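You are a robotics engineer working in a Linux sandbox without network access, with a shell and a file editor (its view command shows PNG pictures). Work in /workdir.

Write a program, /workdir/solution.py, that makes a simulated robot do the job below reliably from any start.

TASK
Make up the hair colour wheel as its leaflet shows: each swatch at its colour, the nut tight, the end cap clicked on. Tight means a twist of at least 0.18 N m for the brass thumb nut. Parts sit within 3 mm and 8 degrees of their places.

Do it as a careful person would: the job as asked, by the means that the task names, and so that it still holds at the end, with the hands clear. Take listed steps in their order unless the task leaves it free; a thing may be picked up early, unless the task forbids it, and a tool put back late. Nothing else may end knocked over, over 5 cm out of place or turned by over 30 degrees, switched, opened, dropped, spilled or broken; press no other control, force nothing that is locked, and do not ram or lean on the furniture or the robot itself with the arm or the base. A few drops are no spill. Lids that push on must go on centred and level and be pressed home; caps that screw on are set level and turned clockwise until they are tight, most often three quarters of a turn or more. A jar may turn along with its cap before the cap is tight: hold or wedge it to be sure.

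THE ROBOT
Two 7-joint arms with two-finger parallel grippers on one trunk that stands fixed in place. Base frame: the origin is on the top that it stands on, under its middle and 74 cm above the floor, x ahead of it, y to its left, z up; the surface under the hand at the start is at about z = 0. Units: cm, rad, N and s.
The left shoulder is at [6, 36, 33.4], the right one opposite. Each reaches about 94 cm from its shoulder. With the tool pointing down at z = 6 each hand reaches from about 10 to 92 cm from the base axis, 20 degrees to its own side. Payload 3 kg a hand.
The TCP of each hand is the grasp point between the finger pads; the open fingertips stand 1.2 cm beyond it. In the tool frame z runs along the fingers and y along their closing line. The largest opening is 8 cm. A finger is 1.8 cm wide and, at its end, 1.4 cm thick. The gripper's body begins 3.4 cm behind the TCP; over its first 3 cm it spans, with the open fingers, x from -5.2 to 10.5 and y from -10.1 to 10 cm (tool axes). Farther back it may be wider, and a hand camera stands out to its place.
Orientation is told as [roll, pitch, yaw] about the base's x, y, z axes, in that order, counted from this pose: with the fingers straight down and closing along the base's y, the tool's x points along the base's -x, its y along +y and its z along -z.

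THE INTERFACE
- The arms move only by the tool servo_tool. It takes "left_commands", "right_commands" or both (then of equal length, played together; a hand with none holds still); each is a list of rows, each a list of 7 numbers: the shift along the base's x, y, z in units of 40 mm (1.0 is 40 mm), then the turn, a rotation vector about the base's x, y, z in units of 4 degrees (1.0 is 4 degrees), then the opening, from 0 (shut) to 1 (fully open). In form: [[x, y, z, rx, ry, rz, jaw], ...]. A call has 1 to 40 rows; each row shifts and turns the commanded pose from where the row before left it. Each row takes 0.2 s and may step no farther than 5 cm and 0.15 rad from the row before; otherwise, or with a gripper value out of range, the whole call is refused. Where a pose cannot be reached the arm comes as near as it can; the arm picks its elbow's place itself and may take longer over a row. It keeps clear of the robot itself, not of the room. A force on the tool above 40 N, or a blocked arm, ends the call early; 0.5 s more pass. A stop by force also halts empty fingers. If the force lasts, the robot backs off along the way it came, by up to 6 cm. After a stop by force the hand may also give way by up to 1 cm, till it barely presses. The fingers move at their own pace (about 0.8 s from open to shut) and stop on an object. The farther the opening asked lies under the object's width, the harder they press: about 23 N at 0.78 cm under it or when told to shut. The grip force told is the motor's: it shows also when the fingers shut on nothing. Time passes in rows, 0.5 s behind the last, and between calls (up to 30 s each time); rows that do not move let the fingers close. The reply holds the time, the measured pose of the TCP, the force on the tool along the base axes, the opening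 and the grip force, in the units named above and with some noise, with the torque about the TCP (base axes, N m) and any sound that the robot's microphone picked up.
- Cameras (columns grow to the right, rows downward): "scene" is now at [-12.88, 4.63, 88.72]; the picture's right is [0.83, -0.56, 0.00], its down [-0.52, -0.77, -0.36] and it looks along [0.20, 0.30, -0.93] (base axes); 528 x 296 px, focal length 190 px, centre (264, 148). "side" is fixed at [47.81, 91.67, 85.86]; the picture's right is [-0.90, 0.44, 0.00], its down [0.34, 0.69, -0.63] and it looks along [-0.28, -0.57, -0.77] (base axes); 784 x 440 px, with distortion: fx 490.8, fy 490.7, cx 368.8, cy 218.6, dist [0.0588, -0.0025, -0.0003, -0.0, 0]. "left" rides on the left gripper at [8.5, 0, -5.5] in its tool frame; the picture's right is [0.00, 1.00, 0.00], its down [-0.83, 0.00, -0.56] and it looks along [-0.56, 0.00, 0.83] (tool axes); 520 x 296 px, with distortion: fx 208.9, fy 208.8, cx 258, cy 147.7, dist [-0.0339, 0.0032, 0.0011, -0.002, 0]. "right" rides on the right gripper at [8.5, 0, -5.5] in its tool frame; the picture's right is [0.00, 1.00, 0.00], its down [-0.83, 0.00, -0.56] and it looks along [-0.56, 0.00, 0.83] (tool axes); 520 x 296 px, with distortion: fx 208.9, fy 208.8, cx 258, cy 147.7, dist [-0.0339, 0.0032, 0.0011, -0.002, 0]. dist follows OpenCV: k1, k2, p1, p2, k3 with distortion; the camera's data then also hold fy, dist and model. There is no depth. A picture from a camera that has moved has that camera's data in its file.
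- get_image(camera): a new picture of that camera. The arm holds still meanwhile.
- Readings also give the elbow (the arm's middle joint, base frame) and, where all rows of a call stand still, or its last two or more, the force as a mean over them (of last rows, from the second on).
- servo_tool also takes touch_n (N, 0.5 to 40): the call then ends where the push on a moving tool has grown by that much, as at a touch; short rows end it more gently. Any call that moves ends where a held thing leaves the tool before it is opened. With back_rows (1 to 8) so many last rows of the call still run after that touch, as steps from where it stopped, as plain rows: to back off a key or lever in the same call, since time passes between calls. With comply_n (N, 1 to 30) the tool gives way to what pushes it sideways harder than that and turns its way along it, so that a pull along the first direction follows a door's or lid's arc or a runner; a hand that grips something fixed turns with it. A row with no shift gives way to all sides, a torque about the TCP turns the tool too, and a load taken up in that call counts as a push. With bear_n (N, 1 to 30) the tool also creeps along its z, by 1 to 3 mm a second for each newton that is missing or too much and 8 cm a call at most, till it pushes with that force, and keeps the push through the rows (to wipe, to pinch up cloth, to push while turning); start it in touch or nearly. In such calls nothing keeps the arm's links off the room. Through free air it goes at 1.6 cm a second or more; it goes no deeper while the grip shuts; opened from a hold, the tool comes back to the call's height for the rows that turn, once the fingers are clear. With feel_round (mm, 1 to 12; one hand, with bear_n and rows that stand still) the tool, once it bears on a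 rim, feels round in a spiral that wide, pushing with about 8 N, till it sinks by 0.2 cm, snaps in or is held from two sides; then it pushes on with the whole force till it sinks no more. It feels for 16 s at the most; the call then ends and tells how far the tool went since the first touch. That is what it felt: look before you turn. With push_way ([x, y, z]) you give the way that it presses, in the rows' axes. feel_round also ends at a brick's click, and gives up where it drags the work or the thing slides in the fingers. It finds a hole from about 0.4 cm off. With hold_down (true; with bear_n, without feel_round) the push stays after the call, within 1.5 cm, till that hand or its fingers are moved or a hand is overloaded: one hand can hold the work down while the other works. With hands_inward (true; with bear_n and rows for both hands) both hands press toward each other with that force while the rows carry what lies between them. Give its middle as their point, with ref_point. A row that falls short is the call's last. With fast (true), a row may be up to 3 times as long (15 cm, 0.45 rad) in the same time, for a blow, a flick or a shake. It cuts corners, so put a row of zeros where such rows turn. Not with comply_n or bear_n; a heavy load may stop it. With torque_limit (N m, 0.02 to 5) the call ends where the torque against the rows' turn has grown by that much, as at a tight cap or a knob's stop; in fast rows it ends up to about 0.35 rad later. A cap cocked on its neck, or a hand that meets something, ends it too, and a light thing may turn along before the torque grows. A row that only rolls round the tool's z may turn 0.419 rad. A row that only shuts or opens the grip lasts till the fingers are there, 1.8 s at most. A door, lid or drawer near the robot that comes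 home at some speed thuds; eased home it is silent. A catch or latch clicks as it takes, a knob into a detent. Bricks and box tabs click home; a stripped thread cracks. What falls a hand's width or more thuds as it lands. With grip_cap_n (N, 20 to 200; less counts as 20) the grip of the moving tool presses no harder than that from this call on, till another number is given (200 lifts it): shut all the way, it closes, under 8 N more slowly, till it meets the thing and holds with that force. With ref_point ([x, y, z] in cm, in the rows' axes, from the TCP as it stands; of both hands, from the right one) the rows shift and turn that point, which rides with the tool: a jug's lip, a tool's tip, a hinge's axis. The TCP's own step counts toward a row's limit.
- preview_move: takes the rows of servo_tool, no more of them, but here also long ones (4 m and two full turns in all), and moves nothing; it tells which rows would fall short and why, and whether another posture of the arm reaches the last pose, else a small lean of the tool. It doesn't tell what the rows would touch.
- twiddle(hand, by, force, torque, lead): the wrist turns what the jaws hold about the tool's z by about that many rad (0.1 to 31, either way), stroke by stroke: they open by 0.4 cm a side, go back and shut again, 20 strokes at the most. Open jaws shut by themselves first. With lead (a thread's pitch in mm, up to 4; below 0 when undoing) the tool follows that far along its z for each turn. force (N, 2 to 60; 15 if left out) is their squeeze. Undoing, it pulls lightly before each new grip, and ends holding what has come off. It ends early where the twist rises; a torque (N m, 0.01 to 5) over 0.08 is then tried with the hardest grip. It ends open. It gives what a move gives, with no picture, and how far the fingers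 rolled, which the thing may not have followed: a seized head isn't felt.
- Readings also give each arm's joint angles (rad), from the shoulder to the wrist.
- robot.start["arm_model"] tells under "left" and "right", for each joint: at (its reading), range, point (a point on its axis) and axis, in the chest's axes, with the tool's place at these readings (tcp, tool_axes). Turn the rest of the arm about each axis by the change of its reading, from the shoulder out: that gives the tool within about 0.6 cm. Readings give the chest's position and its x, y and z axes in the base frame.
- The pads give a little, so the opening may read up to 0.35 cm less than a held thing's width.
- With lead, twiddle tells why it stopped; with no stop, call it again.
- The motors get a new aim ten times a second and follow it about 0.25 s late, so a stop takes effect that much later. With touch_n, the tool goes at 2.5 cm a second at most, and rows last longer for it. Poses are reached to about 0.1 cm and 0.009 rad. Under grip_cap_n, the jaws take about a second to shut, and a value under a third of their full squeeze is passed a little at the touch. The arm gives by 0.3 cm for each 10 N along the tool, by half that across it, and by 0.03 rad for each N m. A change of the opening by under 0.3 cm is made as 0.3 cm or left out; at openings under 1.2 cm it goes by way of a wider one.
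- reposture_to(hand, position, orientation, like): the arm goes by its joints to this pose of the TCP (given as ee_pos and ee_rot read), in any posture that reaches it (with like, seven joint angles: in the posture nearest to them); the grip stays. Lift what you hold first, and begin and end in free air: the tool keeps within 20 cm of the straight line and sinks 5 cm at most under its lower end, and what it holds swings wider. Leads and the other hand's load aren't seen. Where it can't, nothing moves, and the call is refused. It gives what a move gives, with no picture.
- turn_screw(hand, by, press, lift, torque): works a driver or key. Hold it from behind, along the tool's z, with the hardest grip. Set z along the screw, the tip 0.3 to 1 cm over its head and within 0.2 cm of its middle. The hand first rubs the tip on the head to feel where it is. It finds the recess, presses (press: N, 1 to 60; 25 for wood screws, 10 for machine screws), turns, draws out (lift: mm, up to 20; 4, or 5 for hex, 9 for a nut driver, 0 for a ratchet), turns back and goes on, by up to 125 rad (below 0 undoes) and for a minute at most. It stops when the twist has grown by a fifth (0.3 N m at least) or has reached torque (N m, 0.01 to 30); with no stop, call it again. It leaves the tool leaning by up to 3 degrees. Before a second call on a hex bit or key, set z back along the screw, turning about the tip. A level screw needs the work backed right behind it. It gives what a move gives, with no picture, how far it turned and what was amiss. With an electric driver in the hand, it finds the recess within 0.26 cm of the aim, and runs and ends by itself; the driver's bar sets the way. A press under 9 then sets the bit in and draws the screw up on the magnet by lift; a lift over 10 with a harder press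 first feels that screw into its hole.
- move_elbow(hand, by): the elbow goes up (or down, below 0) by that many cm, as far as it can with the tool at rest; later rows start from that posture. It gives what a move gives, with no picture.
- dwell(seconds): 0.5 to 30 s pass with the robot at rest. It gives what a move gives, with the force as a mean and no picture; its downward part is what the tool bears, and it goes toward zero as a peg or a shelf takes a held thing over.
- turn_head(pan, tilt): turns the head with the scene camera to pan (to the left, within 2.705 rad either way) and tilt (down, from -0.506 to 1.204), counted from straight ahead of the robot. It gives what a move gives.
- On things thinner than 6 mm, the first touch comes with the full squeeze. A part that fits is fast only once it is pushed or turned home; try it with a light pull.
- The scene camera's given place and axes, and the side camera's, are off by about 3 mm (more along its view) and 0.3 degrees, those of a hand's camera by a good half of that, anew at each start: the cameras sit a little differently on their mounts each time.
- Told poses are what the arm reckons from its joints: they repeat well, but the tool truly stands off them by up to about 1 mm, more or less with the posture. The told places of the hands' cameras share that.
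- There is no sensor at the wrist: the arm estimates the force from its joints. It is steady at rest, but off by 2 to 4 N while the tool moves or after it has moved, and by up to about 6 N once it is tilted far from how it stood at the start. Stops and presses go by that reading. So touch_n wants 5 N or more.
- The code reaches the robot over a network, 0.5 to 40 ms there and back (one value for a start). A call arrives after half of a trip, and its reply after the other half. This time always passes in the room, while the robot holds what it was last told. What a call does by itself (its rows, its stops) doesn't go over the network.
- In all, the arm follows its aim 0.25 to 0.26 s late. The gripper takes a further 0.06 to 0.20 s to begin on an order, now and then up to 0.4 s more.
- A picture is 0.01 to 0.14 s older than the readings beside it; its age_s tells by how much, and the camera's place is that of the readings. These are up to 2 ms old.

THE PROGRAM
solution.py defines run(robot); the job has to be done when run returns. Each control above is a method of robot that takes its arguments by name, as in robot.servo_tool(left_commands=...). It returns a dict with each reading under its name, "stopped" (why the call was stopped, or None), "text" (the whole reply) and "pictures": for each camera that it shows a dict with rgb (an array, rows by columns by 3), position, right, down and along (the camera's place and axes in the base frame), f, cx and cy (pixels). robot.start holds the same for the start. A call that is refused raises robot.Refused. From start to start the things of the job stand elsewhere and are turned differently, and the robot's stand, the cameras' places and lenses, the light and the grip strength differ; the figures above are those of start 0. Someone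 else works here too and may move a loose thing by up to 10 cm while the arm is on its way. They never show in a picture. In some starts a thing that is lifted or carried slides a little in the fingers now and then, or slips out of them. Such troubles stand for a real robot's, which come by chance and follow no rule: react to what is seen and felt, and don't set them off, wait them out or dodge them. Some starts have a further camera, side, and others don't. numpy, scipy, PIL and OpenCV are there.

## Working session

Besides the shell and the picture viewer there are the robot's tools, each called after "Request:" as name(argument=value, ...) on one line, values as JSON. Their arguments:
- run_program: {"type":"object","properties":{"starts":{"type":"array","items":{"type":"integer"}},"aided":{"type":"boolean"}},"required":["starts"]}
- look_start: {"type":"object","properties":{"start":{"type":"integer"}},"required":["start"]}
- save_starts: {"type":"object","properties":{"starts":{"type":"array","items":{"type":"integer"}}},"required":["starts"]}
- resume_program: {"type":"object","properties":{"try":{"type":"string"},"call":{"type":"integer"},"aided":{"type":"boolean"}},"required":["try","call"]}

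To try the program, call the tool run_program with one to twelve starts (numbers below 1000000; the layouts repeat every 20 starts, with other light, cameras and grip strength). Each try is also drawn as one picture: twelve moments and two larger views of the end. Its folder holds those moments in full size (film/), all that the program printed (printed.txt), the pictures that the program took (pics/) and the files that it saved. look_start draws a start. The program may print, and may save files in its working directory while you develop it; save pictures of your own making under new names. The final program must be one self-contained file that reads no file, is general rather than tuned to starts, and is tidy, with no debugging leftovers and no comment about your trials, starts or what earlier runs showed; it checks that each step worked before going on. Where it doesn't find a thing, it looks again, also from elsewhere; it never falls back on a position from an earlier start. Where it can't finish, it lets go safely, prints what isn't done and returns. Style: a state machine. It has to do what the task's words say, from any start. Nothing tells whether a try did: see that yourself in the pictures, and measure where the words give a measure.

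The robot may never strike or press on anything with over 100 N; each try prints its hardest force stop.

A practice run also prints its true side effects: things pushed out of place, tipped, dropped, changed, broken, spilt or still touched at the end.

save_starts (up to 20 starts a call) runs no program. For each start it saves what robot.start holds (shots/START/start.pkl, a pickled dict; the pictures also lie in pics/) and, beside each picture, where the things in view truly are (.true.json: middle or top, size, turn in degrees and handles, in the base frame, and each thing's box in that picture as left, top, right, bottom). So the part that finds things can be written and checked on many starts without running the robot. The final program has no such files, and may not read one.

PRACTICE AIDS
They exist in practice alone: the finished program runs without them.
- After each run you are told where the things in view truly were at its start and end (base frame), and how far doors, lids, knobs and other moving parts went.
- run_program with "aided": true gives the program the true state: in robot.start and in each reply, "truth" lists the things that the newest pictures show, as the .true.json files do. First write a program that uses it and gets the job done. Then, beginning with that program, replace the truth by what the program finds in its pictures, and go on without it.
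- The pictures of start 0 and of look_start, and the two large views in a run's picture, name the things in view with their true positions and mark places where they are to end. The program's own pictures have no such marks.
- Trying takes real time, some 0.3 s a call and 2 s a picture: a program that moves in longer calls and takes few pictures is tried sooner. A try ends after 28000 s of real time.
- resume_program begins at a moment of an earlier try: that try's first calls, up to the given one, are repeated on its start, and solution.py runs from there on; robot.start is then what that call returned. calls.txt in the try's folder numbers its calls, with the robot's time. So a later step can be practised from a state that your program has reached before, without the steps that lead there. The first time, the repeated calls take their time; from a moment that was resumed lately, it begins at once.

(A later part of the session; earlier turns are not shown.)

```bash
cd /workdir; cat src/20_kit.py src/30_plan.py
```

```text
# --------------------------------------------------------------------------------------
# The kit (cm)
# --------------------------------------------------------------------------------------

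COLOURS = ("black", "brown", "red", "orange", "gold", "white", "grey", "blue", "green", "purple")
POCKET_STEP = -2 * np.pi / len(COLOURS)     # the pockets follow each other clockwise
WHEEL_RADIUS, PLATE_TOP, POST_TOP, POCKET_RADIUS = 12.8, 1.6, 7.2, 5.54
SWATCH_LENGTH, SWATCH_MIDDLE = 6.8, 2.2     # the middle is counted from that of its head
# A swatch's pitch and the height of its head's middle: upright, on a side, on its back, on the other side.
SWATCH_RESTS = ((0, 0.8), (-0.09, 0.83), (0.28, 1.1), (-0.09, 0.83))


class Pose(NamedTuple):
    """Where a thing stands: the middle of its foot (a swatch: of its head's) and its heading."""
    place: np.ndarray
    yaw: float = 0.0
    roll: int = 0   # by how many quarter turns about its heading it has tipped over

    def carry(self, points):
        return self.place + np.asarray(points, float) @ rot_z(self.yaw).T

    @property
    def on_wheel(self):
        return self.place[2] > 0.5

    def is_near(self, pose):
        return (np.linalg.norm(self.place - pose.place) < 1.5 and abs(wrap(self.yaw - pose.yaw)) < 0.25
                and self.roll == pose.roll)


class Part(NamedTuple):
    name: str
    width: float        # where the fingers take it
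    height: float
    radius: float       # of its footprint
    grip_foot: float    # how far the fingertips stay above its foot
    seat: float         # the height of its foot once it is fitted

    @property
    def is_swatch(self):
        return self.name in COLOURS

    @property
    def rolls(self):
        """The ways in which it can lie."""
        return range({"disc": 1, "sleeve": 2, "nut": 3, "cap": 3}.get(self.name, 4))

    def is_round(self, roll):
        """Whether it is the same at every heading."""
        return not self.is_swatch and roll != 1

    def tipped(self, points, roll):
        """Where some points of it come to be when it tips over and rests on the table."""
        pitch, height = SWATCH_RESTS[roll] if self.is_swatch else (0, self.radius if roll % 2 else self.height / 2)
        return (points - self.height / 2 * UP) @ (rot_y(pitch) @ rot_x(roll * np.pi / 2)).T + height * UP

    def footprint(self, pose):
        """Upright cylinders (x, y, top, radius) that cover it."""
        cylinders = np.array([(-0.5, 0, 1.6, 0.8), (0.5, 0, 1.6, 0.8), (1.8, 0, 1.3, 0.8),
                              (3.2, 0, 1.1, 1.1), (4.5, 0, 0.7, 1.3)]
                             if self.is_swatch else [(0, 0, self.height, self.radius)])
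        return np.column_stack([pose.carry(cylinders[:, :3]), cylinders[:, 3]])

    def home(self, wheel):
        if not self.is_swatch:
            return Pose(wheel.place + self.seat * UP)
        yaw = wheel.yaw + POCKET_STEP * COLOURS.index(self.name)
        return Pose(wheel.place + POCKET_RADIUS * heading(yaw) + self.seat * UP, yaw)


SLEEVE = Part("sleeve", 2.2, 1.6, 1.1, 0.5, 1.6)
SWATCHES = tuple(Part(colour, 1.5, 1.6, 1.3, 0.6, 1.6) for colour in COLOURS)
DISC = Part("disc", 3.4, 1.6, 5.0, 0.6, 3.2)
NUT = Part("nut", 2.75, 1.4, 1.4, 0.5, 4.8)
CAP = Part("cap", 1.7, 1.7, 0.85, 0.3, 6.3)
PARTS = (SLEEVE, *SWATCHES, DISC, NUT, CAP)     # in the leaflet's order


class Scene:
    """Where the wheel and the parts were last seen."""

    def __init__(self):
        self.wheel = None
        self.loose = {}
        self.fitted = []

    def clutter(self, without):
        """Upright cylinders that cover the wheel and all parts but one."""
        poses = {part: part.home(self.wheel) for part in self.fitted} | self.loose
        wheel = [(*self.wheel.place[:2], PLATE_TOP, WHEEL_RADIUS), (*self.wheel.place[:2], POST_TOP, 0.4)]
        return np.vstack([wheel] + [part.footprint(pose) for part, pose in poses.items() if part != without])


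# --------------------------------------------------------------------------------------
# Choosing grasps
# --------------------------------------------------------------------------------------

FINGER_REACH, FINGER_WIDTH, FINGER_THICKNESS, PALM = 1.2, 1.8, 1.4, 3.4
WHEEL_SHIFT = 3.3
ALL_YAWS = np.radians(np.arange(0, 360, 20))
# Headings and leans of the tool at which the hand clears the post as it sets a swatch in.
POCKET_HOLDS = np.radians([(180, 0), (180, -10), (180, -18), (0, 0), (0, 10), (0, 20), (0, 30),
                           (0, -10), (0, -18)])
# Between these leans the hand's body just clears the table; a tipped part is turned up by that much.
LEAN_RANGE, LEAN_RANGE_COST = np.radians([-30, 51]), 10.0
# The hand's body as boxes (lower and upper corners, in tool axes) that the post must stay out of.
HAND_BOXES = np.array([[(-1.9, -10, -20), (1.9, 10, -1)], [(-5.2, -2.5, -20), (10.6, 2.5, -4.5)]])


def from_pedestal(place):
    """How far a place is from the nearer pedestal's axis, and in which direction."""
    x, y = place[0] - SHOULDER[0], place[1] - np.copysign(SHOULDER[1], place[1])
    return np.hypot(x, y), np.arctan2(y, x)


def post_path(wheel_place, axes):
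    return [(wheel_place + height * UP, axes) for height in (POST_TOP + 1.6, POST_TOP - 1.0)]


class Grasp(NamedTuple):
    hand: str
    turn: float         # the tool's heading, counted from the held part's
    lean: float = 0.0
    skew: float = 0.0   # by how much the closing fingers turn a swatch
    deep: bool = False  # too low on the part to fit it; good for moving it on the table
    drags: bool = False  # the shut fingers only press on its top

    def is_lengthwise(self, part):
        return part.is_swatch and not self.drags and abs(np.sin(self.turn)) > 0.5

    def width(self, part):
        return SWATCH_LENGTH if self.is_lengthwise(part) else part.width

    def tool(self, part, pose):
        """The tool's place and axes when the held part stands at a pose."""
        ahead = 0.4 if part.is_swatch and not self.deep else 0.0
        core = (SWATCH_MIDDLE, 0, 0.45) if self.is_lengthwise(part) else (ahead, 0, 0.95 if part == NUT else 0.8)
        x, y, z = part.tipped(np.array(core), pose.roll)
        foot = part.height if self.drags else max(z - 0.7, 0.22) if self.deep and part != DISC else part.grip_foot
        height = foot + FINGER_REACH * np.cos(self.lean) + FINGER_WIDTH / 2 * abs(np.sin(self.lean))
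        shy = (0.7 if self.drags else 0.9) * np.sin(self.lean) * heading(self.turn)
        return pose.carry([x, y, height] + shy), tool_axes(pose.yaw + self.turn, self.lean)

    def table_path(self, part, pose, skewed=True):
        """Hover and hold for taking a part off the table or, not skewed, for setting it down."""
        place, axes = self.tool(part, Pose(pose.place, pose.yaw + self.skew * skewed))
        rise = 1.5 * UP - (3.5 if self.drags else 2.5) * axes[:, 2] if self.deep else -6.0 * axes[:, 2]
        return [(place + (6.0 * UP if pose.on_wheel else rise), axes), (place, axes)]

    def wheel_path(self, part, pose):
        """Hover and hold for fitting a part."""
        place, axes = self.tool(part, pose)
        drop = max(POST_TOP + 0.3 - PALM - place[2], 0) if part == SLEEVE else 0.0
        return [(place + max(POST_TOP + 0.8 - part.seat, 2.5) * UP, axes), (place + drop * UP, axes)]

    def opening(self, part, pose):
        if self.drags:
            return 0.0
        span = FINGER_WIDTH / np.cos(self.lean)
        play = 0.8 if pose.on_wheel else 1.2
        return min(self.width(part) / np.cos(self.skew) + span * abs(np.tan(self.skew)) + play, 8.0)


class Plan(NamedTuple):
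    grasp: Grasp
    spin: float = 0.0       # the heading at which a round part goes on the post
    stage: Pose = None      # if given, the part is only moved to this spot, to be taken anew
    release: Grasp = None   # how the hand stands there, if it turns the part up on the way


def rightings(part, pose):
    """The plans that bring a tipped part a step nearer to upright, on the spot where it lies."""
    if part.is_swatch and pose.roll == 2:       # head over heels
        stages = [(Pose(pose.carry([2 * SWATCH_MIDDLE, 0, 0]), pose.yaw + np.pi), 0, np.pi)]
    else:                                       # a quarter turn about its heading
        way = 1 if pose.roll == 3 else -1
        stages = [(Pose(pose.place, pose.yaw + turn, (pose.roll + way) % 4), turn - way * np.pi / 2, -way * np.pi / 2)
                  for turn in (ALL_YAWS[::2] if part.is_round(pose.roll) else [0])]
    return [Plan(Grasp(hand, first + side, leans[0], deep=True), stage=stage,
                 release=Grasp(hand, last + side, leans[1], deep=True))
            for stage, first, last in stages for hand in HANDS
            for side, leans in ((0, LEAN_RANGE), (np.pi, LEAN_RANGE[::-1]))]


class Planner:
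    """Finds a grasp that fits a part, or else one that brings it to a better spot."""

    def __init__(self, room, scene):
        self.room, self.scene = room, scene

    def cost(self, hand, path):
        """How cramped and strained the arm is along a path; infinite if it cannot follow it."""
        q, slack = self.room.stances(hand, path, PARKED)
        return strain(q, slack).min() if len(q) else np.inf

    def hand_room(self, part, pose, grasp):
        """The least gap between the open hand and the other things on the table."""
        place, axes = grasp.table_path(part, pose)[-1]
        inner = grasp.opening(part, pose) / 2
        fingers = [(x, side * y, z) for x in (-FINGER_WIDTH / 2, FINGER_WIDTH / 2) for side in (-1, 1)
                   for y in (inner, inner + FINGER_THICKNESS) for z in (-1.0, 0.0, FINGER_REACH)]
        points = place + np.vstack([fingers, HULL]) @ axes.T
        post = (self.scene.wheel.place + np.linspace(4, POST_TOP, 4)[:, None, None] * UP - place) @ axes
        if (np.maximum(HAND_BOXES[:, 0] - post, post - HAND_BOXES[:, 1]).max(2).min() < 0.5
                or (cdist(points[:len(fingers)], FIXED[:, :3]) - FIXED[:, 3]).min() < 0.3):
            return -np.inf
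        clutter = self.scene.clutter(part)
        beside = cdist(points[:, :2], clutter[:, :2]) - clutter[:, 3]
        return np.maximum(beside, points[:, 2:] - clutter[:, 2]).min()

    def pick_cost(self, part, pose, grasp):
        crowding = max((0.0 if pose.on_wheel else 0.5) - self.hand_room(part, pose, grasp), 0)
        if crowding > 1.0:
            return np.inf
        return (self.cost(grasp.hand, grasp.table_path(part, pose)) + 8 * crowding
                + 2 * abs(grasp.lean) + 3 * grasp.skew ** 2)

    def fittings(self, part, wheel):
        """The ways of holding a part in which it can be fitted: (cost, grasps, spin)."""
        home = part.home(wheel)
        found = []
        for hand in HANDS:
            if part.is_swatch:
                for turn, lean in POCKET_HOLDS:
                    grasp = Grasp(hand, turn, lean)
                    found.append((self.cost(hand, grasp.wheel_path(part, home)), [grasp], 0.0))
            else:
                cost, yaw = min((self.cost(hand, Grasp(hand, yaw).wheel_path(part, home)), yaw)
                                for yaw in ALL_YAWS)
                found.append((cost, [Grasp(hand, turn) for turn in ALL_YAWS], yaw))
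        return sorted((entry for entry in found if np.isfinite(entry[0])), key=lambda entry: entry[0])

    def worst_fitting(self, parts, wheel):
        """The cost of the most cramped one of some parts' fittings."""
        return max(min((cost for cost, _, _ in self.fittings(part, wheel)), default=np.inf) for part in parts)

    def roomier_spot(self, origin):
        """A spot for the wheel, near its first one, at which the arms have more room; or None."""
        wheel = self.scene.wheel
        _, outward = from_pedestal(origin)
        parts = np.vstack([part.footprint(pose) for part, pose in self.scene.loose.items()])
        best = (self.worst_fitting(self.scene.loose, wheel) - 0.5, None)
        for way in np.radians([0, -25, 25, -50, 50]):
            spot = origin + WHEEL_SHIFT * heading(outward + way)
            room = min((np.linalg.norm(parts[:, :2] - spot[:2], axis=1) - parts[:, 3]).min(),
                       self.room.leaflet_gap(spot) / np.cos(LEAFLET_LEAN))
            if room > WHEEL_RADIUS + 0.5:
                cost = self.worst_fitting(self.scene.loose, Pose(spot, wheel.yaw))
                best = min(best, (cost, spot), key=lambda option: option[0])
        return best[1]

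    def post_grip(self):
        """The hand and the tool's axes with which to take the wheel by its post."""
        place = self.scene.wheel.place
        options = [(self.cost(hand, post_path(place, tool_axes(yaw))), hand, yaw)
                   for hand in HANDS for yaw in ALL_YAWS]
        _, hand, yaw = min(options)
        return hand, tool_axes(yaw)

    def direct(self, part, pose, fittings, busy_hand):
        """The best way to fit a part, or to turn it up, from where it lies: (cost, plan)."""
        if pose.on_wheel:
            options = []
        elif pose.roll:
            options = [(self.pick_cost(part, pose, plan.grasp) + self.pick_cost(part, plan.stage, plan.release)
                        - LEAN_RANGE_COST, plan) for plan in rightings(part, pose)]
        else:
            options = [(cost + self.pick_cost(part, pose, grasp) + 0.7 * (grasp.hand != busy_hand),
                        Plan(grasp, yaw - grasp.turn)) for cost, grasps, yaw in fittings for grasp in grasps]
        return min(options, key=lambda option: option[0], default=(np.inf, None))

    def fetching_grasps(self, part, pose):
        leans = np.radians([0, 15, 25, 35, 45, 51, -15, -23, -30])
        turns = (0, np.pi) if part.is_swatch else ALL_YAWS if part.is_round(pose.roll) else (-np.pi / 2, np.pi / 2)
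        skews = np.radians([0] if part.is_round(pose.roll) else [0, -20, 20, -38, 38])
        grasps = [Grasp(hand, turn, lean, skew, True)
                  for hand in HANDS for turn in turns for lean in leans for skew in skews]
        options = [(self.pick_cost(part, pose, grasp), grasp) for grasp in grasps]
        return sorted(option for option in options if np.isfinite(option[0]))

    def free_spots(self, part, near):
        """Spots on the table with room for a part at any heading and for the fingers round it."""
        wheel = self.scene.wheel.place
        spots = np.array([(x, y, 0.0) for x in np.arange(20, wheel[0] + 21, 3.0)
                          for y in wheel[1] + np.arange(-48, 49, 3.0)])
        clutter = self.scene.clutter(part)
        room = (cdist(spots[:, :2], clutter[:, :2]) - clutter[:, 3]).min(1)
        room = np.minimum(room, self.room.leaflet_gap(spots) - 2)
        pedestals = from_pedestal(spots.T)[0]
        cost = np.linalg.norm(spots - near, axis=1) + 3 * np.maximum(30 - pedestals, 0)
        usable = room > (6.0 if part.is_swatch or part == DISC else 4.5)
        return spots[usable][np.argsort(cost[usable])]

    def staging(self, part, roll, grasp, fittings, near):
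        """A spot at which a held part can be set down and then be taken for its next step."""
        best = (np.inf, None)
        for tried, spot in enumerate(self.free_spots(part, near)[:90:3]):
            onward = None
            for yaw in ALL_YAWS[::2]:
                pose = Pose(spot, yaw, roll)
                cost = self.cost(grasp.hand, grasp.table_path(part, pose, skewed=False))
                if cost < best[0]:
                    if onward is None or not part.is_round(roll):
                        onward = min(self.direct(part, pose, fittings[:3], grasp.hand)[0], 50)
                    best = min(best, (cost + onward, pose), key=lambda option: option[0])
            if best[0] < (fittings[0][0] if fittings else 50) + 3 + 0.5 * tried:
                break
        return best[1]

    def dragging(self, part, pose):
        """A short drag that brings a part out from under the pedestal next to it: (cost, plan)."""
        _, outward = from_pedestal(pose.place)
        grasps = [Grasp(hand, outward + np.radians(turn) - pose.yaw, lean, 0.0, True, True) for hand in HANDS
                  for turn in range(-40, 41, 10) for lean in np.radians([40, 46, 52, 57])]
        stages = [Pose(pose.place + length * heading(outward + np.radians(way)), pose.yaw + np.radians(turn))
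                  for length in (2.5, 4.0, 5.5) for way in range(-60, 61, 20) for turn in (-25, 0, 25)]
        clutter = self.scene.clutter(part)
        options = [(np.inf, None)]
        for cost, grasp in sorted((self.pick_cost(part, pose, grasp), grasp) for grasp in grasps)[:4]:
            for stage in stages if np.isfinite(cost) else ():
                halfway = Pose((pose.place + stage.place) / 2, (pose.yaw + stage.yaw) / 2)
                body = np.vstack([part.footprint(halfway), part.footprint(stage)])
                room = min((cdist(body[:, :2], clutter[:, :2]) - clutter[:, 3] - body[:, 3:]).min() - 0.5,
                           self.hand_room(part, halfway, grasp), self.hand_room(part, stage, grasp))
                radius, direction = from_pedestal(stage.place)
                gain = radius - 13 + 2 * abs(np.cos(stage.yaw - direction))
                if room > -1:
                    reach = self.cost(grasp.hand, [grasp.tool(part, pose), grasp.tool(part, stage)])
                    options.append((cost + reach + 8 * max(0.3 - room, 0) - gain, Plan(grasp, stage=stage)))
        return min(options, key=lambda option: option[0])

    def plan(self, part, busy_hand):
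        pose = self.scene.loose[part]
        fittings = self.fittings(part, self.scene.wheel)
        if not fittings:
            raise Setback("neither arm reaches its place on the wheel")
        may_drag = part.is_swatch and from_pedestal(pose.place)[0] < 15 and not pose.on_wheel
        cost, plan = self.direct(part, pose, fittings, busy_hand)
        if cost < fittings[0][0] + 5:
            return plan
        for fetch_cost, grasp in self.fetching_grasps(part, pose)[:3]:
            if cost < fittings[0][0] + fetch_cost + 2.5 or fetch_cost > 7 and may_drag:
                break
            stage = self.staging(part, pose.roll, grasp, fittings, (pose.place + self.scene.wheel.place) / 2)
            if stage is not None:
                return Plan(grasp, stage=stage)
        if not np.isfinite(cost) and not pose.on_wheel:
            cost, plan = self.dragging(part, pose)
        if not np.isfinite(cost):
            raise Setback("neither arm reaches it")
        return plan
```

```bash
cd /workdir; cat src/40_picture.py src/45_parts.py
```

```text
# --------------------------------------------------------------------------------------
# Pictures from a hand's camera, and fitting known edges to them
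# --------------------------------------------------------------------------------------

def box(xs, ys, zs):
    return np.array([(x, y, z) for x in xs for y in ys for z in zs], float)


def chain(points):
    """The edges (n, 2, 3) that join a row of points."""
    points = np.asarray(points, float)
    return np.stack([points[:-1], points[1:]], 1)


def arc(radius, height, start=0.0, end=2 * np.pi, count=17):
    angles = np.linspace(start, end, count)
    return np.column_stack([radius * np.cos(angles), radius * np.sin(angles), np.full(count, height)])


def placed(points, poses):
    """Points of a model (..., 3), put at each of some poses (x, y, yaw, z)."""
    moved = np.einsum("nij,...j->n...i", rot_z(poses[:, 2]), points)
    return moved + poses[:, [0, 1, 3]].reshape(-1, *[1] * (moved.ndim - 2), 3)


def climb(score, start, steps, spans):
    """Maximises score(candidates, span) by trying ever finer grids round the best candidate."""
    best = np.array(start, float)
    grid = np.stack(np.meshgrid(*[np.arange(-2, 3) * step if step else [0] for step in steps]), -1)
    for level, span in enumerate(spans):
        candidates = best + grid.reshape(-1, len(best)) * 0.5 ** level
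        best = candidates[np.argmax(score(candidates, span))]
    return best


def smooth(tones, mask, usual):
    """The mean of the masked pixels round each pixel; far from them, the usual tones."""
    weights = mask.astype(np.float32)[..., None]
    sums = cv2.resize(np.dstack([tones * weights, weights]), None, fx=1 / 8, fy=1 / 8, interpolation=cv2.INTER_AREA)
    sums = cv2.resize(cv2.GaussianBlur(sums, (0, 0), 3.5), mask.shape[::-1])
    return ((sums[..., :3] + 1e-3 * usual) / (sums[..., 3:] + 1e-3)).astype(np.float32)


def both_fingers(points, gap):
    """Points given from one finger's pad, in the tool's frame for both fingers."""
    points = points + [0, gap / 2, 0]
    return [points, points * MIRROR]


FINGER_SOLIDS = (box((-1.1, 1.1), (-0.15, 1.7), (-0.8, 1.35)),
                 np.vstack([box((-1.2, 1.2), (0.7, 1.9), (-0.5,)), box((-1.4, 1.4), (1.2, 4.2), (-3.4,))]))


FINGER_EDGES = np.vstack([
    chain([(0.9, 0.1, 0.98), (0.9, 0.88, 0.98), (0.9, 0.88, -0.52), (-0.9, 0.88, -0.52), (-0.9, 0.1, -0.52)]),
    chain([(0.9, 0.88, 0.98), (0.9, 1.45, 0.98), (0.9, 1.45, -0.52)]),
    [[(0.9, 0.0, -0.52), (0.9, 0.88, -0.52)], [(0.9, 1.54, -0.52), (0.9, 2.54, -2.0)],
     [(-0.92, 0.76, -0.52), (-0.92, 1.53, -2.0)]]])
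# Colours are told as tones: the logarithms of brightness, red over green and green over blue.
TONE_AXES = np.array([[1 / 3, 1 / 3, 1 / 3], [1, -1, 0], [0, 1, -1]], np.float32)
WOOD = np.array([0.17, 0.21])
TABLE_SPOTS = box(np.arange(-5, 55), np.arange(-90, 100), (0,))
EDGE_WEIGHTS = np.array([1.0, 2.0, 2.0])
CELL = 0.2      # cm, of a picture that is laid flat


class Picture:
    def __init__(self, data, place, axes, gap):
        self.data, self.place, self.axes, self.gap = data, place, axes, gap
        self.origin = place + axes @ CAMERA_MOUNT
        self.frame = np.array([data["right"], data["down"], data["along"]], float)
        self.tones = np.log(cv2.GaussianBlur(data["rgb"].astype(np.float32), (0, 0), 0.6) + 15) @ TONE_AXES.T
        self.clear = np.zeros(self.tones.shape[:2], np.float32)     # 1 where the hand hides nothing
        self.clear[2:-2, 2:-2] = 1
        self.hues = self.tones - self.table_tones()

    def project(self, points):
        local = (points - self.origin) @ self.frame.T
        x, y = np.moveaxis(local[..., :2] / np.maximum(local[..., 2:], 1e-3), -1, 0)
        k1, k2, p1, p2, k3 = self.data.get("dist", np.zeros(5))
        square = np.minimum(x * x + y * y, 4)
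        bulge = 1 + square * (k1 + square * (k2 + square * k3))
        x, y = (x * bulge + 2 * p1 * x * y + p2 * (square + 2 * x * x),
                y * bulge + 2 * p2 * x * y + p1 * (square + 2 * y * y))
        pixels = np.stack([x * self.data["f"] + self.data["cx"],
                           y * self.data.get("fy", self.data["f"]) + self.data["cy"]], -1)
        return np.where(square[..., None] < 4, pixels, -1000).astype(np.float32)

    def table_tones(self):
        """What the bare table would look like at each pixel."""
        spots = self.sample(self.tones, self.project(TABLE_SPOTS))
        spots = spots[(abs(spots[:, 1:] - WOOD) < 0.12).all(1)]
        usual = np.median(spots, 0) if len(spots) else np.append(self.tones[..., 0].mean(), WOOD)
        bare = (abs(self.tones[..., 1:] - usual[1:]) < 0.06).all(2)
        return smooth(self.tones, bare, usual)

    def cover(self, corners):
        """The pixels that a convex solid covers."""
        pixels = self.project(corners)
        pixels = pixels[pixels[:, 0] > -1000].round().astype(np.int32)
        mask = np.zeros(self.clear.shape, np.uint8)
        return (cv2.fillConvexPoly(mask, cv2.convexHull(pixels), 1) if len(pixels) > 2 else mask) > 0

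    def hide(self, corners):
        self.clear[self.cover(corners)] = 0

    def mount_error(self):
        """How far the camera sits from its nominal place, in the tool's axes, judged by the fingers."""
        edges = self.place + np.vstack(both_fingers(FINGER_EDGES, self.gap)) @ self.axes.T
        error = climb(lambda shifts, span: self.contrast(edges - (shifts @ self.frame)[:, None, None], span),
                      np.zeros(3), (0.12, 0.12, 0.3), (3, 2, 1.2, 1, 1))
        return error @ self.frame @ self.axes

    def hide_fingers(self):
        for solid in FINGER_SOLIDS:
            for corners in both_fingers(solid, self.gap):
                self.hide(self.place + corners @ self.axes.T)

    @staticmethod
    def sample(image, pixels):
        values = cv2.remap(image, pixels.reshape(len(pixels), -1, 2).astype(np.float32), None, cv2.INTER_LINEAR)
        return values.reshape(pixels.shape[:-1] + image.shape[2:])

    def flat(self, image, middle, reach, cell=CELL):
        """An image laid on the level plane through a place, as far as reach along x (rows) and y."""
        xs, ys = (cell * np.arange(-count, count + 1) for count in (np.ones(2) * reach / cell).round())
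        grid = middle + np.stack(np.broadcast_arrays(xs[:, None], ys, 0), -1)
        return self.sample(image, self.project(grid)), grid

    def contrast(self, edges, span):
        """How well each set of edges (sets, n, 2, 3) lies on steps of colour, taken span pixels to either side."""
        share = np.linspace(0.15, 0.85, 5)[:, None]
        pixels = self.project(edges[:, :, :1] * (1 - share) + edges[:, :, 1:] * share)
        run = pixels[:, :, -1:] - pixels[:, :, :1]
        length = np.linalg.norm(run, axis=3, keepdims=True) + 1e-6
        across = span * run[..., ::-1] * [1, -1] / length
        step = self.sample(self.tones, pixels + across) - self.sample(self.tones, pixels - across)
        seen = (self.sample(self.clear, pixels + across) * self.sample(self.clear, pixels - across)).min((0, 2))
        size = np.linalg.norm(step.mean(2) * EDGE_WEIGHTS, axis=2)
        weight = seen * np.sqrt(length.mean((0, 2, 3)))
        return size / (size + 0.3) @ weight / (weight.sum() + 1e-6)


# --------------------------------------------------------------------------------------
# Finding things in pictures
# --------------------------------------------------------------------------------------

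# The tones of things, less those of the table beside them.
TINTS = {"black": (-0.72, -0.17, -0.22), "brown": (-0.32, 0.15, 0.02), "red": (-0.24, 0.8, -0.17),
         "orange": (0.0, 0.45, 0.5), "gold": (0.2, 0.02, 0.61), "white": (0.9, -0.17, -0.18),
         "grey": (0.1, -0.18, -0.24), "blue": (-0.14, -0.45, -0.82), "green": (-0.2, -0.85, 0.13),
         "purple": (-0.08, 0.33, -0.97), "sleeve": (0.3, -0.17, -0.2), "disc": (-0.45, -0.19, -0.23),
         "nut": (-0.1, 0.04, 0.6), "cap": (0.5, 0.27, -0.39), "plate": (0.62, -0.17, -0.16)}
GLARE = np.array([0.85, -0.17, -0.2])


def unlikeness(hues, name):
    """How far some hues are from a thing's tint, allowing for glare: over 3 they are of another colour."""
    spread = np.array([0.5 if name in ("sleeve", "nut") else 0.25, 0.08, 0.08])
    off, wash = (hues - TINTS[name]) / spread, (GLARE - TINTS[name]) / spread
    glare = np.clip(off @ wash / (wash @ wash + 4), -0.3, 0.6)
    return np.linalg.norm(off - glare[..., None] * wash, axis=-1) + 2 * abs(glare)


def likeness(hues, name):
    return np.clip((3 - unlikeness(hues, name)) / 1.5, -1, 1)


def band(pocket):
    """The outline of the coloured band that marks a pocket on the wheel's rim."""
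    inner, outer = (arc(radius, PLATE_TOP, pocket * POCKET_STEP - 0.275, pocket * POCKET_STEP + 0.275, 4)
                    for radius in (11.62, 12.58))
    return chain([*inner, *outer[::-1], inner[0]])


BAND_EDGES = np.vstack([band(pocket) for pocket in range(len(COLOURS))])
WHEEL_SPOTS = {colour: arc(12.1, 0, pocket * POCKET_STEP - 0.23, pocket * POCKET_STEP + 0.23, 5)
               for pocket, colour in enumerate(COLOURS)}
WHEEL_SPOTS["plate"] = np.vstack([arc(radius, 0, -POCKET_STEP / 2, -9.5 * POCKET_STEP, 10) for radius in (9, 12.1)])


def find_wheel(picture, near, reach):
    """Looks for the ring of coloured bands within reach of a place: (how well it fits, pose)."""
    cell, border = 0.4, 31
    middle = np.append(near[:2], PLATE_TOP)
    hues, grid = picture.flat(picture.hues, middle, np.add(reach, border * cell), cell)
    seen = picture.flat(picture.clear, middle, np.add(reach, border * cell), cell)[0] == 1
    votes = {name: np.zeros(seen.shape, np.float32) for name in WHEEL_SPOTS}
    for name, vote in votes.items():
        vote[seen] = likeness(hues[seen], name)
    rows, columns = np.subtract(seen.shape, 2 * border)
    best = (-np.inf, None)
    for yaw in np.radians(np.arange(0, 360, 4)):
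        tally = np.zeros((rows, columns), np.float32)
        for name, spots in WHEEL_SPOTS.items():
            for i, j, _ in (spots @ rot_z(yaw).T / cell).round().astype(int) + border:
                tally += votes[name][i:i + rows, j:j + columns]
        if tally.max() > best[0]:
            i, j = np.unravel_index(tally.argmax(), tally.shape)
            best = (tally.max(), (*grid[i + border, j + border, :2], yaw, 0))
    x, y, yaw, _ = climb(lambda poses, span: picture.contrast(placed(BAND_EDGES, poses), span),
                         best[1], (0.2, 0.2, 0.02, 0.16), (3, 2, 1.5, 1, 1))
    return best[0] / sum(map(len, WHEEL_SPOTS.values())), Pose(np.array([x, y, 0.0]), yaw)


def leaflet_spots(inset):
    """Spots along the leaflet's front and side edges, so far inside them."""
    half = LEAFLET_WIDTH / 2 - inset
    upward = np.array([np.sin(LEAFLET_LEAN), 0, np.cos(LEAFLET_LEAN)])
    front = [max(inset, 0) * upward + (min(inset, 0), y, 0) for y in np.linspace(-18, 18, 13)]
    sides = [length * way + (0, y, 0) for way in (upward, heading(0)) for y in (-half, half) for length in (2, 4, 6, 8)]
    return np.array(front + sides)


def find_leaflet(pictures, wheel):
    """Fits the edges of the leaflet that stands behind the wheel: (how well it fits, pose)."""
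    papers = [picture.clear * (unlikeness(picture.hues, "white") < 2) for picture in pictures]

    def score(poses, span):
        total = 0
        for picture, paper in zip(pictures, papers):
            inside, outside = (picture.project(placed(leaflet_spots(inset), poses)) for inset in (span, -span))
            step = picture.sample(paper, inside) - picture.sample(paper, outside)
            total = total + step * picture.sample(picture.clear, inside) * picture.sample(picture.clear, outside)
        return np.clip(total, -1, 1).mean(1)

    poses = np.array([(*(wheel.place[:2] + (x, y)), yaw, 0) for x in np.arange(12, 32, 1.5)
                      for y in np.arange(-24, 25, 1.5) for yaw in np.radians(np.arange(-15, 16, 5))])
    best = climb(score, poses[np.argmax(score(poses, 1.2))], (0.6, 0.6, 0.03, 0), (0.8, 0.5, 0.3))
    return score(best[None], 0.8)[0], Pose(np.append(best[:2], 0), best[2])


def drum(*rings):
    return np.vstack([arc(radius, height)[:-1] for radius, height in rings])


def tuft(*sections):
    """A stretch of hair through some oval sections (x, half width, height of the middle, half thickness)."""
    return np.array([(x, wide * np.cos(angle), z + thick * np.sin(angle))
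                     for x, wide, z, thick in sections for angle in np.radians(np.arange(0, 360, 45))])


class Shape(NamedTuple):
    solids: list        # the corners of convex pieces
    faces: list         # (edges, normal) of faces whose edges show
    spots: np.ndarray   # where its colour shows
    size: float         # how far it reaches from its middle
    middle: float = 0.0  # along its heading


def swatch_shape(roll):
    part = SWATCHES[0]
    head = part.tipped(box((-1.2, 1.2), (-0.72, 0.72), (0, 1.6)), roll)
    hair = part.tipped(tuft((1.2, 0.58, 0.93, 0.33), (4.6, 1.3, 0.42, 0.44), (5.65, 0.92, 0.12, 0.1)), roll)
    top = head[head[:, 2] > head[:, 2].mean()][[0, 1, 3, 2, 0]]
    spots = (head + head.mean(0)) / 2 if roll else np.vstack([
        box((-0.85, 0.85), (-0.3, 0, 0.3), (1.6,)), box((1.9,), (-0.2, 0.2), (1.05,)),
        box((2.8,), (-0.4, 0, 0.4), (0.85,)), box((3.7, 4.6), (-0.5, 0, 0.5), (0.55,))])
    return Shape([head, hair], [(chain(top), UP)], spots, 3.5, SWATCH_MIDDLE)


def round_shape(part, roll):
    drums, circles, ring = PROFILES[part]
    up = rot_x(roll * np.pi / 2) @ UP
    faces = [(chain(part.tipped(arc(radius, height), roll)), up if height else -up) for radius, height in circles]
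    spots = arc(*ring)[:-1] if roll != 1 else box(*[(-0.4, 0, 0.4)] * 2, (part.radius,))
    return Shape([part.tipped(drum(*rings), roll) for rings in drums], faces, spots, part.radius + 0.3 * (roll == 1))


# Circles (radius, height): of the drums that make up a part, on its two faces, and where its colour shows.
PROFILES = {
    SLEEVE: ([[(1.1, 0), (1.1, 1.6)]], [(1.1, 1.6), (0.44, 1.6), (1.1, 0), (0.44, 0)], (0.77, 1.6)),
    DISC: ([[(5, 0), (5, 0.4)], [(1.7, 0.4), (1.7, 1.6)]], [(1.7, 1.6), (0.44, 1.6)], (3.8, 0.4)),
    NUT: ([[(1.4, 0.5), (1.4, 1.4)], [(0.85, 0), (0.85, 0.5)]],
          [(1.35, 1.4), (0.42, 1.4), (0.85, 0), (0.42, 0)], (0.9, 1.4)),
    CAP: ([[(0.85, 0), (0.85, 1.35), (0.5, 1.7)]], [(0.85, 0), (0.42, 0)], (0.6, 1.6))}
SHAPES = {(part, roll): swatch_shape(roll) if part.is_swatch else round_shape(part, roll)
          for part in PARTS for roll in part.rolls}
# A swatch bears its number on its head, and the other parts have a hole.
MARK_SPOTS = box(np.linspace(-0.75, 0.75, 9), np.linspace(-0.4, 0.4, 5), (0,))
DARK_MARKS = ("white", "gold", "sleeve", "disc", "nut", "cap")


class Sighting(NamedTuple):
    doubt: float
    part: Part
    pose: Pose
    picture: Picture

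    def overlaps(self, rival):
        mine, theirs = self.part.footprint(self.pose), rival.part.footprint(rival.pose)
        return (cdist(mine[:, :2], theirs[:, :2]) < 0.7 * np.maximum(mine[:, 3:], theirs[:, 3]) + 0.4).any()


def distance_to(mask):
    return cv2.distanceTransform((~mask).astype(np.uint8), cv2.DIST_L2, 5) * CELL


class Chart:
    """A picture laid flat round a place: 1 where something stands out, -1 where nothing does, 0 if unknown."""

    def __init__(self, picture, marks, grid):
        self.picture, self.marks, self.grid = picture, marks, grid
        too_big = distance_to(distance_to(self.marks < 0) > 6.5) < 6.7
        self.marks[too_big] = 0

    @staticmethod
    def marks_of(difference):
        threshold = np.maximum(1.4, 0.4 * cv2.dilate(difference, np.ones((5, 5))))
        marks = np.clip(3 * (difference / threshold - 1), -1, 1).astype(np.float32)
        return cv2.morphologyEx(marks, cv2.MORPH_CLOSE, np.ones((3, 3)))

    @classmethod
    def of_table(cls, picture, middle, reach):
        """Shows what is unlike the table."""
        marks = cls.marks_of(np.linalg.norm(picture.hues / (0.35, 0.05, 0.06), axis=2)) * picture.clear
        return cls(picture, *picture.flat(marks, np.append(middle[:2], 0.7), reach + 10))

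    @classmethod
    def of_change(cls, picture, wheel, earlier_picture, earlier_wheel):
        """Shows what has changed on the wheel between two pictures from above it."""
        hues, grid = picture.flat(picture.hues, wheel.place + (PLATE_TOP + 0.7) * UP, WHEEL_RADIUS + 12)
        pixels = earlier_picture.project(earlier_wheel.carry((grid - wheel.place) @ rot_z(wheel.yaw)))
        earlier = Picture.sample(earlier_picture.hues, pixels)
        seen = Picture.sample(earlier_picture.clear, pixels) * Picture.sample(picture.clear, picture.project(grid))
        hues -= np.median((hues - earlier)[np.linalg.norm(grid - wheel.place, axis=2) < WHEEL_RADIUS], 0)
        low, high = cv2.erode(earlier, np.ones((3, 3))), cv2.dilate(earlier, np.ones((3, 3)))
        difference = np.linalg.norm((hues - np.clip(hues, low, high)) / (0.07, 0.04, 0.04), axis=2)
        return cls(picture, cls.marks_of(difference * (seen == 1)) * seen, grid)

    def blobs(self):
        """The cells and half widths of what stands out."""
        solid = cv2.GaussianBlur(np.where(self.marks == 0, -0.2, self.marks), (0, 0), 0.4 / CELL) > -0.1
        depth = cv2.GaussianBlur(distance_to(~solid), (0, 0), 1)
        peaks = (depth == cv2.dilate(depth, np.ones((15, 15)))) & (depth > 0.35)
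        border = round(10 / CELL)
        return [(i, j, depth[i, j]) for i, j in np.argwhere(peaks[border:-border, border:-border]) + border]

    def matches(self, part, roll, i, j):
        """Where a part best covers a blob, and no more, either way round: (fit, pose)."""
        shape = SHAPES[part, roll]
        count = round((shape.size + 2.8) / CELL)
        wide = count + round((1 + shape.middle) / CELL)
        patch = self.marks[i - wide:i + wide + 1, j - wide:j + wide + 1]
        level, origin = self.grid[i, j], self.picture.origin
        found = []
        for yaw in np.radians([0] if part.is_round(roll) else np.arange(0, 360, 10)):
            pose = Pose(level - 0.7 * UP - shape.middle * heading(yaw), yaw)
            stencil = np.zeros((2 * count + 1,) * 2, np.uint8)
            for corners in shape.solids:
                rays = pose.carry(corners) - origin
                cells = (origin + rays * (level - origin)[2] / rays[:, 2:] - level) / CELL + count
                cv2.fillConvexPoly(stencil, cv2.convexHull(cells[:, 1::-1].round().astype(np.int32)), 1)
            fringe = abs(distance_to(stencil > 0) - 0.45) < 0.35
            kernel = stencil / stencil.sum() - fringe / fringe.sum()
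            fits = cv2.matchTemplate(patch, kernel.astype(np.float32), cv2.TM_CCORR) / 2
            shift = (np.unravel_index(fits.argmax(), fits.shape) - np.array(fits.shape) // 2) * CELL
            found.append((fits.max(), Pose(pose.place + np.append(shift, 0), yaw, roll)))
        found.sort(key=lambda entry: -entry[0])
        return found[:1] + [entry for entry in found if np.cos(entry[1].yaw - found[0][1].yaw) < 0][:1]

    def sightings(self, wanted, upset=None):
        """Every way of taking something that stands out for one of some parts; one of them may have tipped."""
        kinds = [([part for part in kind if part in wanted], 0) for kind in (SWATCHES, [SLEEVE], [DISC], [NUT], [CAP])]
        kinds += [([upset], roll) for roll in (upset.rolls[1:] if upset else ())]
        found = []
        for i, j, depth in self.blobs():
            for parts, roll in kinds:
                if parts and (depth > 2.4) == (DISC in parts):
                    found += [Sighting(1 - fit + odd, part, pose, self.picture)
                              for fit, pose in self.matches(parts[0], roll, i, j)
                              for part, odd in zip(parts, oddness(self.picture, parts, pose))]
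        return [sighting for sighting in found if sighting.doubt < 1]


def oddness(picture, parts, pose):
    """How unlike each of some parts of one shape a thing is, by its colour and the mark on its top."""
    shape = SHAPES[parts[0], pose.roll]
    pixels = picture.project(pose.carry(shape.spots))
    hues = picture.sample(picture.hues, pixels)[picture.sample(picture.clear, pixels) == 1]
    if len(hues) < 0.6 * len(pixels):
        return np.full(len(parts), np.inf)
    unglared = np.median(hues[np.argsort(hues[:, 0])[:len(hues) // 2]], 0)
    top = 2 * parts[0].tipped(parts[0].height / 2 * UP, pose.roll)
    middle = picture.sample(picture.hues, picture.project(pose.carry(MARK_SPOTS + top)))[:, 0]
    light, dark = middle.max() - np.median(middle), np.median(middle) - middle.min()
    marks = np.array([dark if part.name in DARK_MARKS else light for part in parts])
    marked = pose.roll in {CAP: (2,), NUT: (0, 2)}.get(parts[0], (0,))
    return (np.array([unlikeness(unglared, part.name) / 8 for part in parts])
            + marked * np.maximum(0.2 - marks, 0))


def outline(picture, shape, pose):
    """The edges by which a shape shows at a pose, in its own frame."""
    pixels = [picture.project(pose.carry(corners)) for corners in shape.solids]
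    sight = (picture.origin - pose.place) @ rot_z(pose.yaw)
    edges = [rim for rim, normal in shape.faces if normal @ sight > 0.25 * np.linalg.norm(sight)]
    for corners, own in zip(shape.solids, pixels):
        order = cv2.convexHull(own, returnPoints=False)[:, 0]
        rim = chain(corners[np.append(order, order[0])])
        middles = picture.project(pose.carry(rim.mean(1))).tolist()
        edges.append(rim[[all(cv2.pointPolygonTest(cv2.convexHull(hull), middle, False) < 0
                              for hull in pixels if hull is not own) for middle in middles]])
    return np.vstack(edges)


def refine(pictures, part, pose, rough=False):
    """Fits a part's edges to some pictures, from a pose that is nearly or only roughly right."""
    edges = [outline(picture, SHAPES[part, pose.roll], pose) for picture in pictures]

    def score(poses, span):
        return sum(picture.contrast(placed(own, poses), span) for picture, own in zip(pictures, edges))

    free_height = pose.on_wheel and len(pictures) > 1
    steps = np.array([0.2, 0.2, 0 if part.is_round(pose.roll) else 0.05, 0.2 * free_height])
    best = (*pose.place[:2], pose.yaw, pose.place[2])
    if rough:
        best = climb(score, best, 2 * steps, (5, 2.5))
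    x, y, yaw, z = climb(score, best, steps, (2.5, 1.5, 1, 1, 1))
    return Pose(np.array([x, y, z]), yaw, pose.roll)


def sharpness(picture, part, pose):
    """How clearly a picture shows a part's edges at a pose, from 0 to 1."""
    return picture.contrast(pose.carry(outline(picture, SHAPES[part, pose.roll], pose))[None], 1.2)[0]


def fitness(pictures, part, pose):
    """How well some pictures show a part at a pose, by its edges, colour and mark."""
    return np.mean([sharpness(picture, part, pose) - 0.4 * min(oddness(picture, [part], pose)[0], 1)
                    for picture in pictures])


def make_out(pictures, part, near):
    """Tries every way in which a part may lie near a pose; returns the one that fits best."""
    middle = SHAPES[part, 0].middle
    levels = np.arange(PLATE_TOP - 0.3, part.seat + 1.5, 1.4) if near.on_wheel else [0]
    guesses = [Pose(near.carry([middle, 0, level - near.place[2]]) - middle * heading(yaw), yaw, roll)
               for level in levels for roll in part.rolls
               for yaw in near.yaw + np.radians([0] if part.is_round(roll) else [0, 180] if part.is_swatch
                                                else np.arange(0, 360, 45))]
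    return max((refine(pictures, part, guess, rough=True) for guess in guesses),
               key=lambda pose: fitness(pictures, part, pose))


def number_offset(picture, part, pose):
    """How far the number on a swatch's head is from where it would be at a pose."""
    spots = box(np.arange(-1, 1.01, 0.05), np.arange(-0.5, 0.51, 0.05), (part.height,))
    ink = picture.sample(picture.tones, picture.project(pose.carry(spots)))[:, 0]
    ink = -ink if part.name in DARK_MARKS else ink
    ink -= np.percentile(ink, 30)
    weights = np.clip(ink / (ink.max() + 1e-6) - 0.4, 1e-6, 0.2)
    return weights @ spots[:, :2] / weights.sum()


def sits_at(picture, part, home):
    """Whether a picture from above shows a part in its place."""
    seen = refine([picture], part, home)
    number = number_offset(picture, part, home) if part.is_swatch else np.zeros(2)
    print("     SITS", part.name, (seen.place - home.place).round(2), round(np.degrees(wrap(seen.yaw - home.yaw)), 1), round(sharpness(picture, part, seen), 2), number.round(2), oddness(picture, [part], home).round(2))
    return (np.linalg.norm(seen.place - home.place) < 0.45 and abs(wrap(seen.yaw - home.yaw)) < 0.14
            and sharpness(picture, part, seen) > 0.15 and (abs(number) < (0.28, 0.36)).all() and oddness(picture, [part], home)[0] < 0.6)
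```

```bash
cd /workdir; cat src/50_eyes.py
```

```text
# --------------------------------------------------------------------------------------
# Keeping the scene up to date
# --------------------------------------------------------------------------------------

TABLE_X = (-9.0, 66.0)
SURE, LIKELY = 0.45, 0.65   # the most doubt of a sighting of a part whose place is known, and of one that is missing
SHOWN = 0.2                 # the least fitness of a part that is there


class Eyes:
    def __init__(self, arms, room, scene):
        self.arms, self.room, self.scene = arms, room, scene
        self.mount_errors = {hand: [] for hand in HANDS}
        self.fresh = []         # pictures not yet taken stock of
        self.blanks = []        # (part, place) where a closer look did not show it
        self.before = None      # hand, picture and pose of the wheel when all was last well with it
        for hand in HANDS:
            self.develop(hand, arms.reading["pictures"][hand])

    def develop(self, hand, data, empty=True):
        picture = Picture(data, self.arms.place(hand), self.arms.axes(hand), self.arms.gap(hand))
        if empty and len(self.mount_errors[hand]) < 9:
            self.mount_errors[hand].append(picture.mount_error())
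        picture.origin = picture.origin + picture.axes @ np.median(self.mount_errors[hand], 0)
        picture.hide_fingers()
        return picture

    def look(self, hand, empty=True):
        return self.develop(hand, self.arms.robot.get_image(camera=hand)["pictures"][hand], empty)

    def glance(self, hand):
        self.fresh.append(self.look(hand))

    def note_wheel(self, found, least_fit):
        fit, pose = found
        if fit > least_fit:
            self.scene.wheel, self.room.post = pose, pose.place
        return fit > least_fit

    def find_layout(self):
        """Finds the wheel and its leaflet in the fresh pictures; tells whether they are there."""
        wheels = [find_wheel(picture, np.array([28, picture.origin[1]]), (26, 30)) for picture in self.fresh]
        if not self.note_wheel(max(wheels, key=lambda found: found[0], default=(0, None)), 0.45):
            return False
        fit, leaflet = find_leaflet(self.fresh, self.scene.wheel)
        self.room.leaflet = leaflet if fit > 0.4 else None
        return fit > 0.4

    def locate_wheel(self, hand, held=None):
        """Measures the wheel anew, past a part that is held at a pose; tells whether it was seen."""
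        picture = self.look(hand, empty=held is None)
        for corners in SHAPES[held[0], 0].solids if held else ():
            picture.hide(held[1].carry(1.2 * corners - 0.2 * UP))
        return (self.note_wheel(find_wheel(picture, self.scene.wheel.place, 2), 0.25)
                or self.note_wheel(find_wheel(picture, self.scene.wheel.place, 14), 0.2))

    def overview(self, hand):
        picture = self.look(hand)
        self.note_wheel(find_wheel(picture, self.scene.wheel.place, 4), 0.4)
        return picture

    def astray(self, hand, picture, parts):
        """Those of some parts that a picture from above does not show in their places."""
        astray = [part for part in parts if not sits_at(picture, part, part.home(self.scene.wheel))]
        if not astray:
            self.before = hand, picture, self.scene.wheel
        return astray

    def doubt(self, sighting):
        return sighting.doubt + 0.15 * sum(part == sighting.part and np.linalg.norm(place - sighting.pose.place) < 2
                                           for part, place in self.blanks)

    def find_on_wheel(self, picture, part):
        """Notes a part that a picture from above shows on the wheel, where there was nothing before."""
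        wheel = self.scene.wheel
        found = Chart.of_change(picture, wheel, *self.before[1:]).sightings([part], part)
        found = [sighting for sighting in found if np.linalg.norm(sighting.pose.place - wheel.place) < WHEEL_RADIUS + 2]
        if part.is_swatch:
            home = part.home(wheel)
            found.append(Sighting(0.4 + oddness(picture, [part], home)[0], part, home, picture))
        best = min(found, key=self.doubt, default=None)
        if best and self.doubt(best) < 0.85:
            self.scene.loose[part] = best.pose

    def sightings(self, picture, middle, reach, sought=None):
        """Loose parts on the table round a place."""
        wheel = self.scene.wheel.place
        wanted = [part for part in PARTS if part not in self.scene.fitted]
        return [sighting for sighting in Chart.of_table(picture, middle, reach).sightings(wanted, sought)
                for place in [sighting.pose.place]
                if np.linalg.norm(place - wheel) > WHEEL_RADIUS and abs(place - wheel)[1] < WORK_SPAN
                and TABLE_X[0] < place[0] < TABLE_X[1] and from_pedestal(place)[0] > 7]

    def sort_out(self, sightings):
        """Gives each part its best sighting, the surest first, and each thing to one part only."""
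        chosen = {}
        for sighting in sorted(sightings, key=self.doubt):
            if sighting.part not in chosen and not any(sighting.overlaps(rival) for rival in chosen.values()):
                chosen[sighting.part] = sighting
        for part, best in chosen.items():
            known, pictures = self.scene.loose.get(part), [best.picture]
            if self.doubt(best) > (SURE if known else LIKELY) or known and (known.roll or known.on_wheel):
                continue
            poses = [sighting.pose for sighting in sightings
                     if sighting.part == part and sighting.picture is best.picture and sighting.overlaps(best)]
            self.scene.loose[part] = max((refine(pictures, part, pose) for pose in poses + [known] if pose),
                                         key=lambda pose: fitness(pictures, part, pose))

    def take_stock(self, sought=None):
        """Notes the loose parts that the fresh pictures show; a sought one may have tipped over."""
        self.sort_out([sighting for picture in self.fresh
                       for sighting in self.sightings(picture, picture.origin, picture.origin[2], sought)])
        self.fresh = []

    def confirm(self, pictures, part, pose):
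        """Notes a part at a pose if some close pictures show it there, else as missing."""
        if fitness(pictures, part, pose) < SHOWN:
            self.blanks.append((part, self.scene.loose.pop(part).place))
            raise Setback("it is not where it seemed to be")
        self.scene.loose[part] = pose
        return pose

    def locate(self, hand, part):
        """Measures a loose part, and its neighbours, from close by."""
        picture = self.look(hand)
        self.sort_out(self.sightings(picture, self.scene.loose[part].place, 11))
        return self.confirm([picture], part, refine([picture], part, self.scene.loose[part]))

    def examine(self, part):
        """Makes out from the fresh pictures how a part lies."""
        pictures, self.fresh = self.fresh, []
        pose = make_out(pictures, part, self.scene.loose[part])
        self.confirm(pictures, part, pose if pose.on_wheel else pose._replace(place=pose.place * [1, 1, 0]))
```

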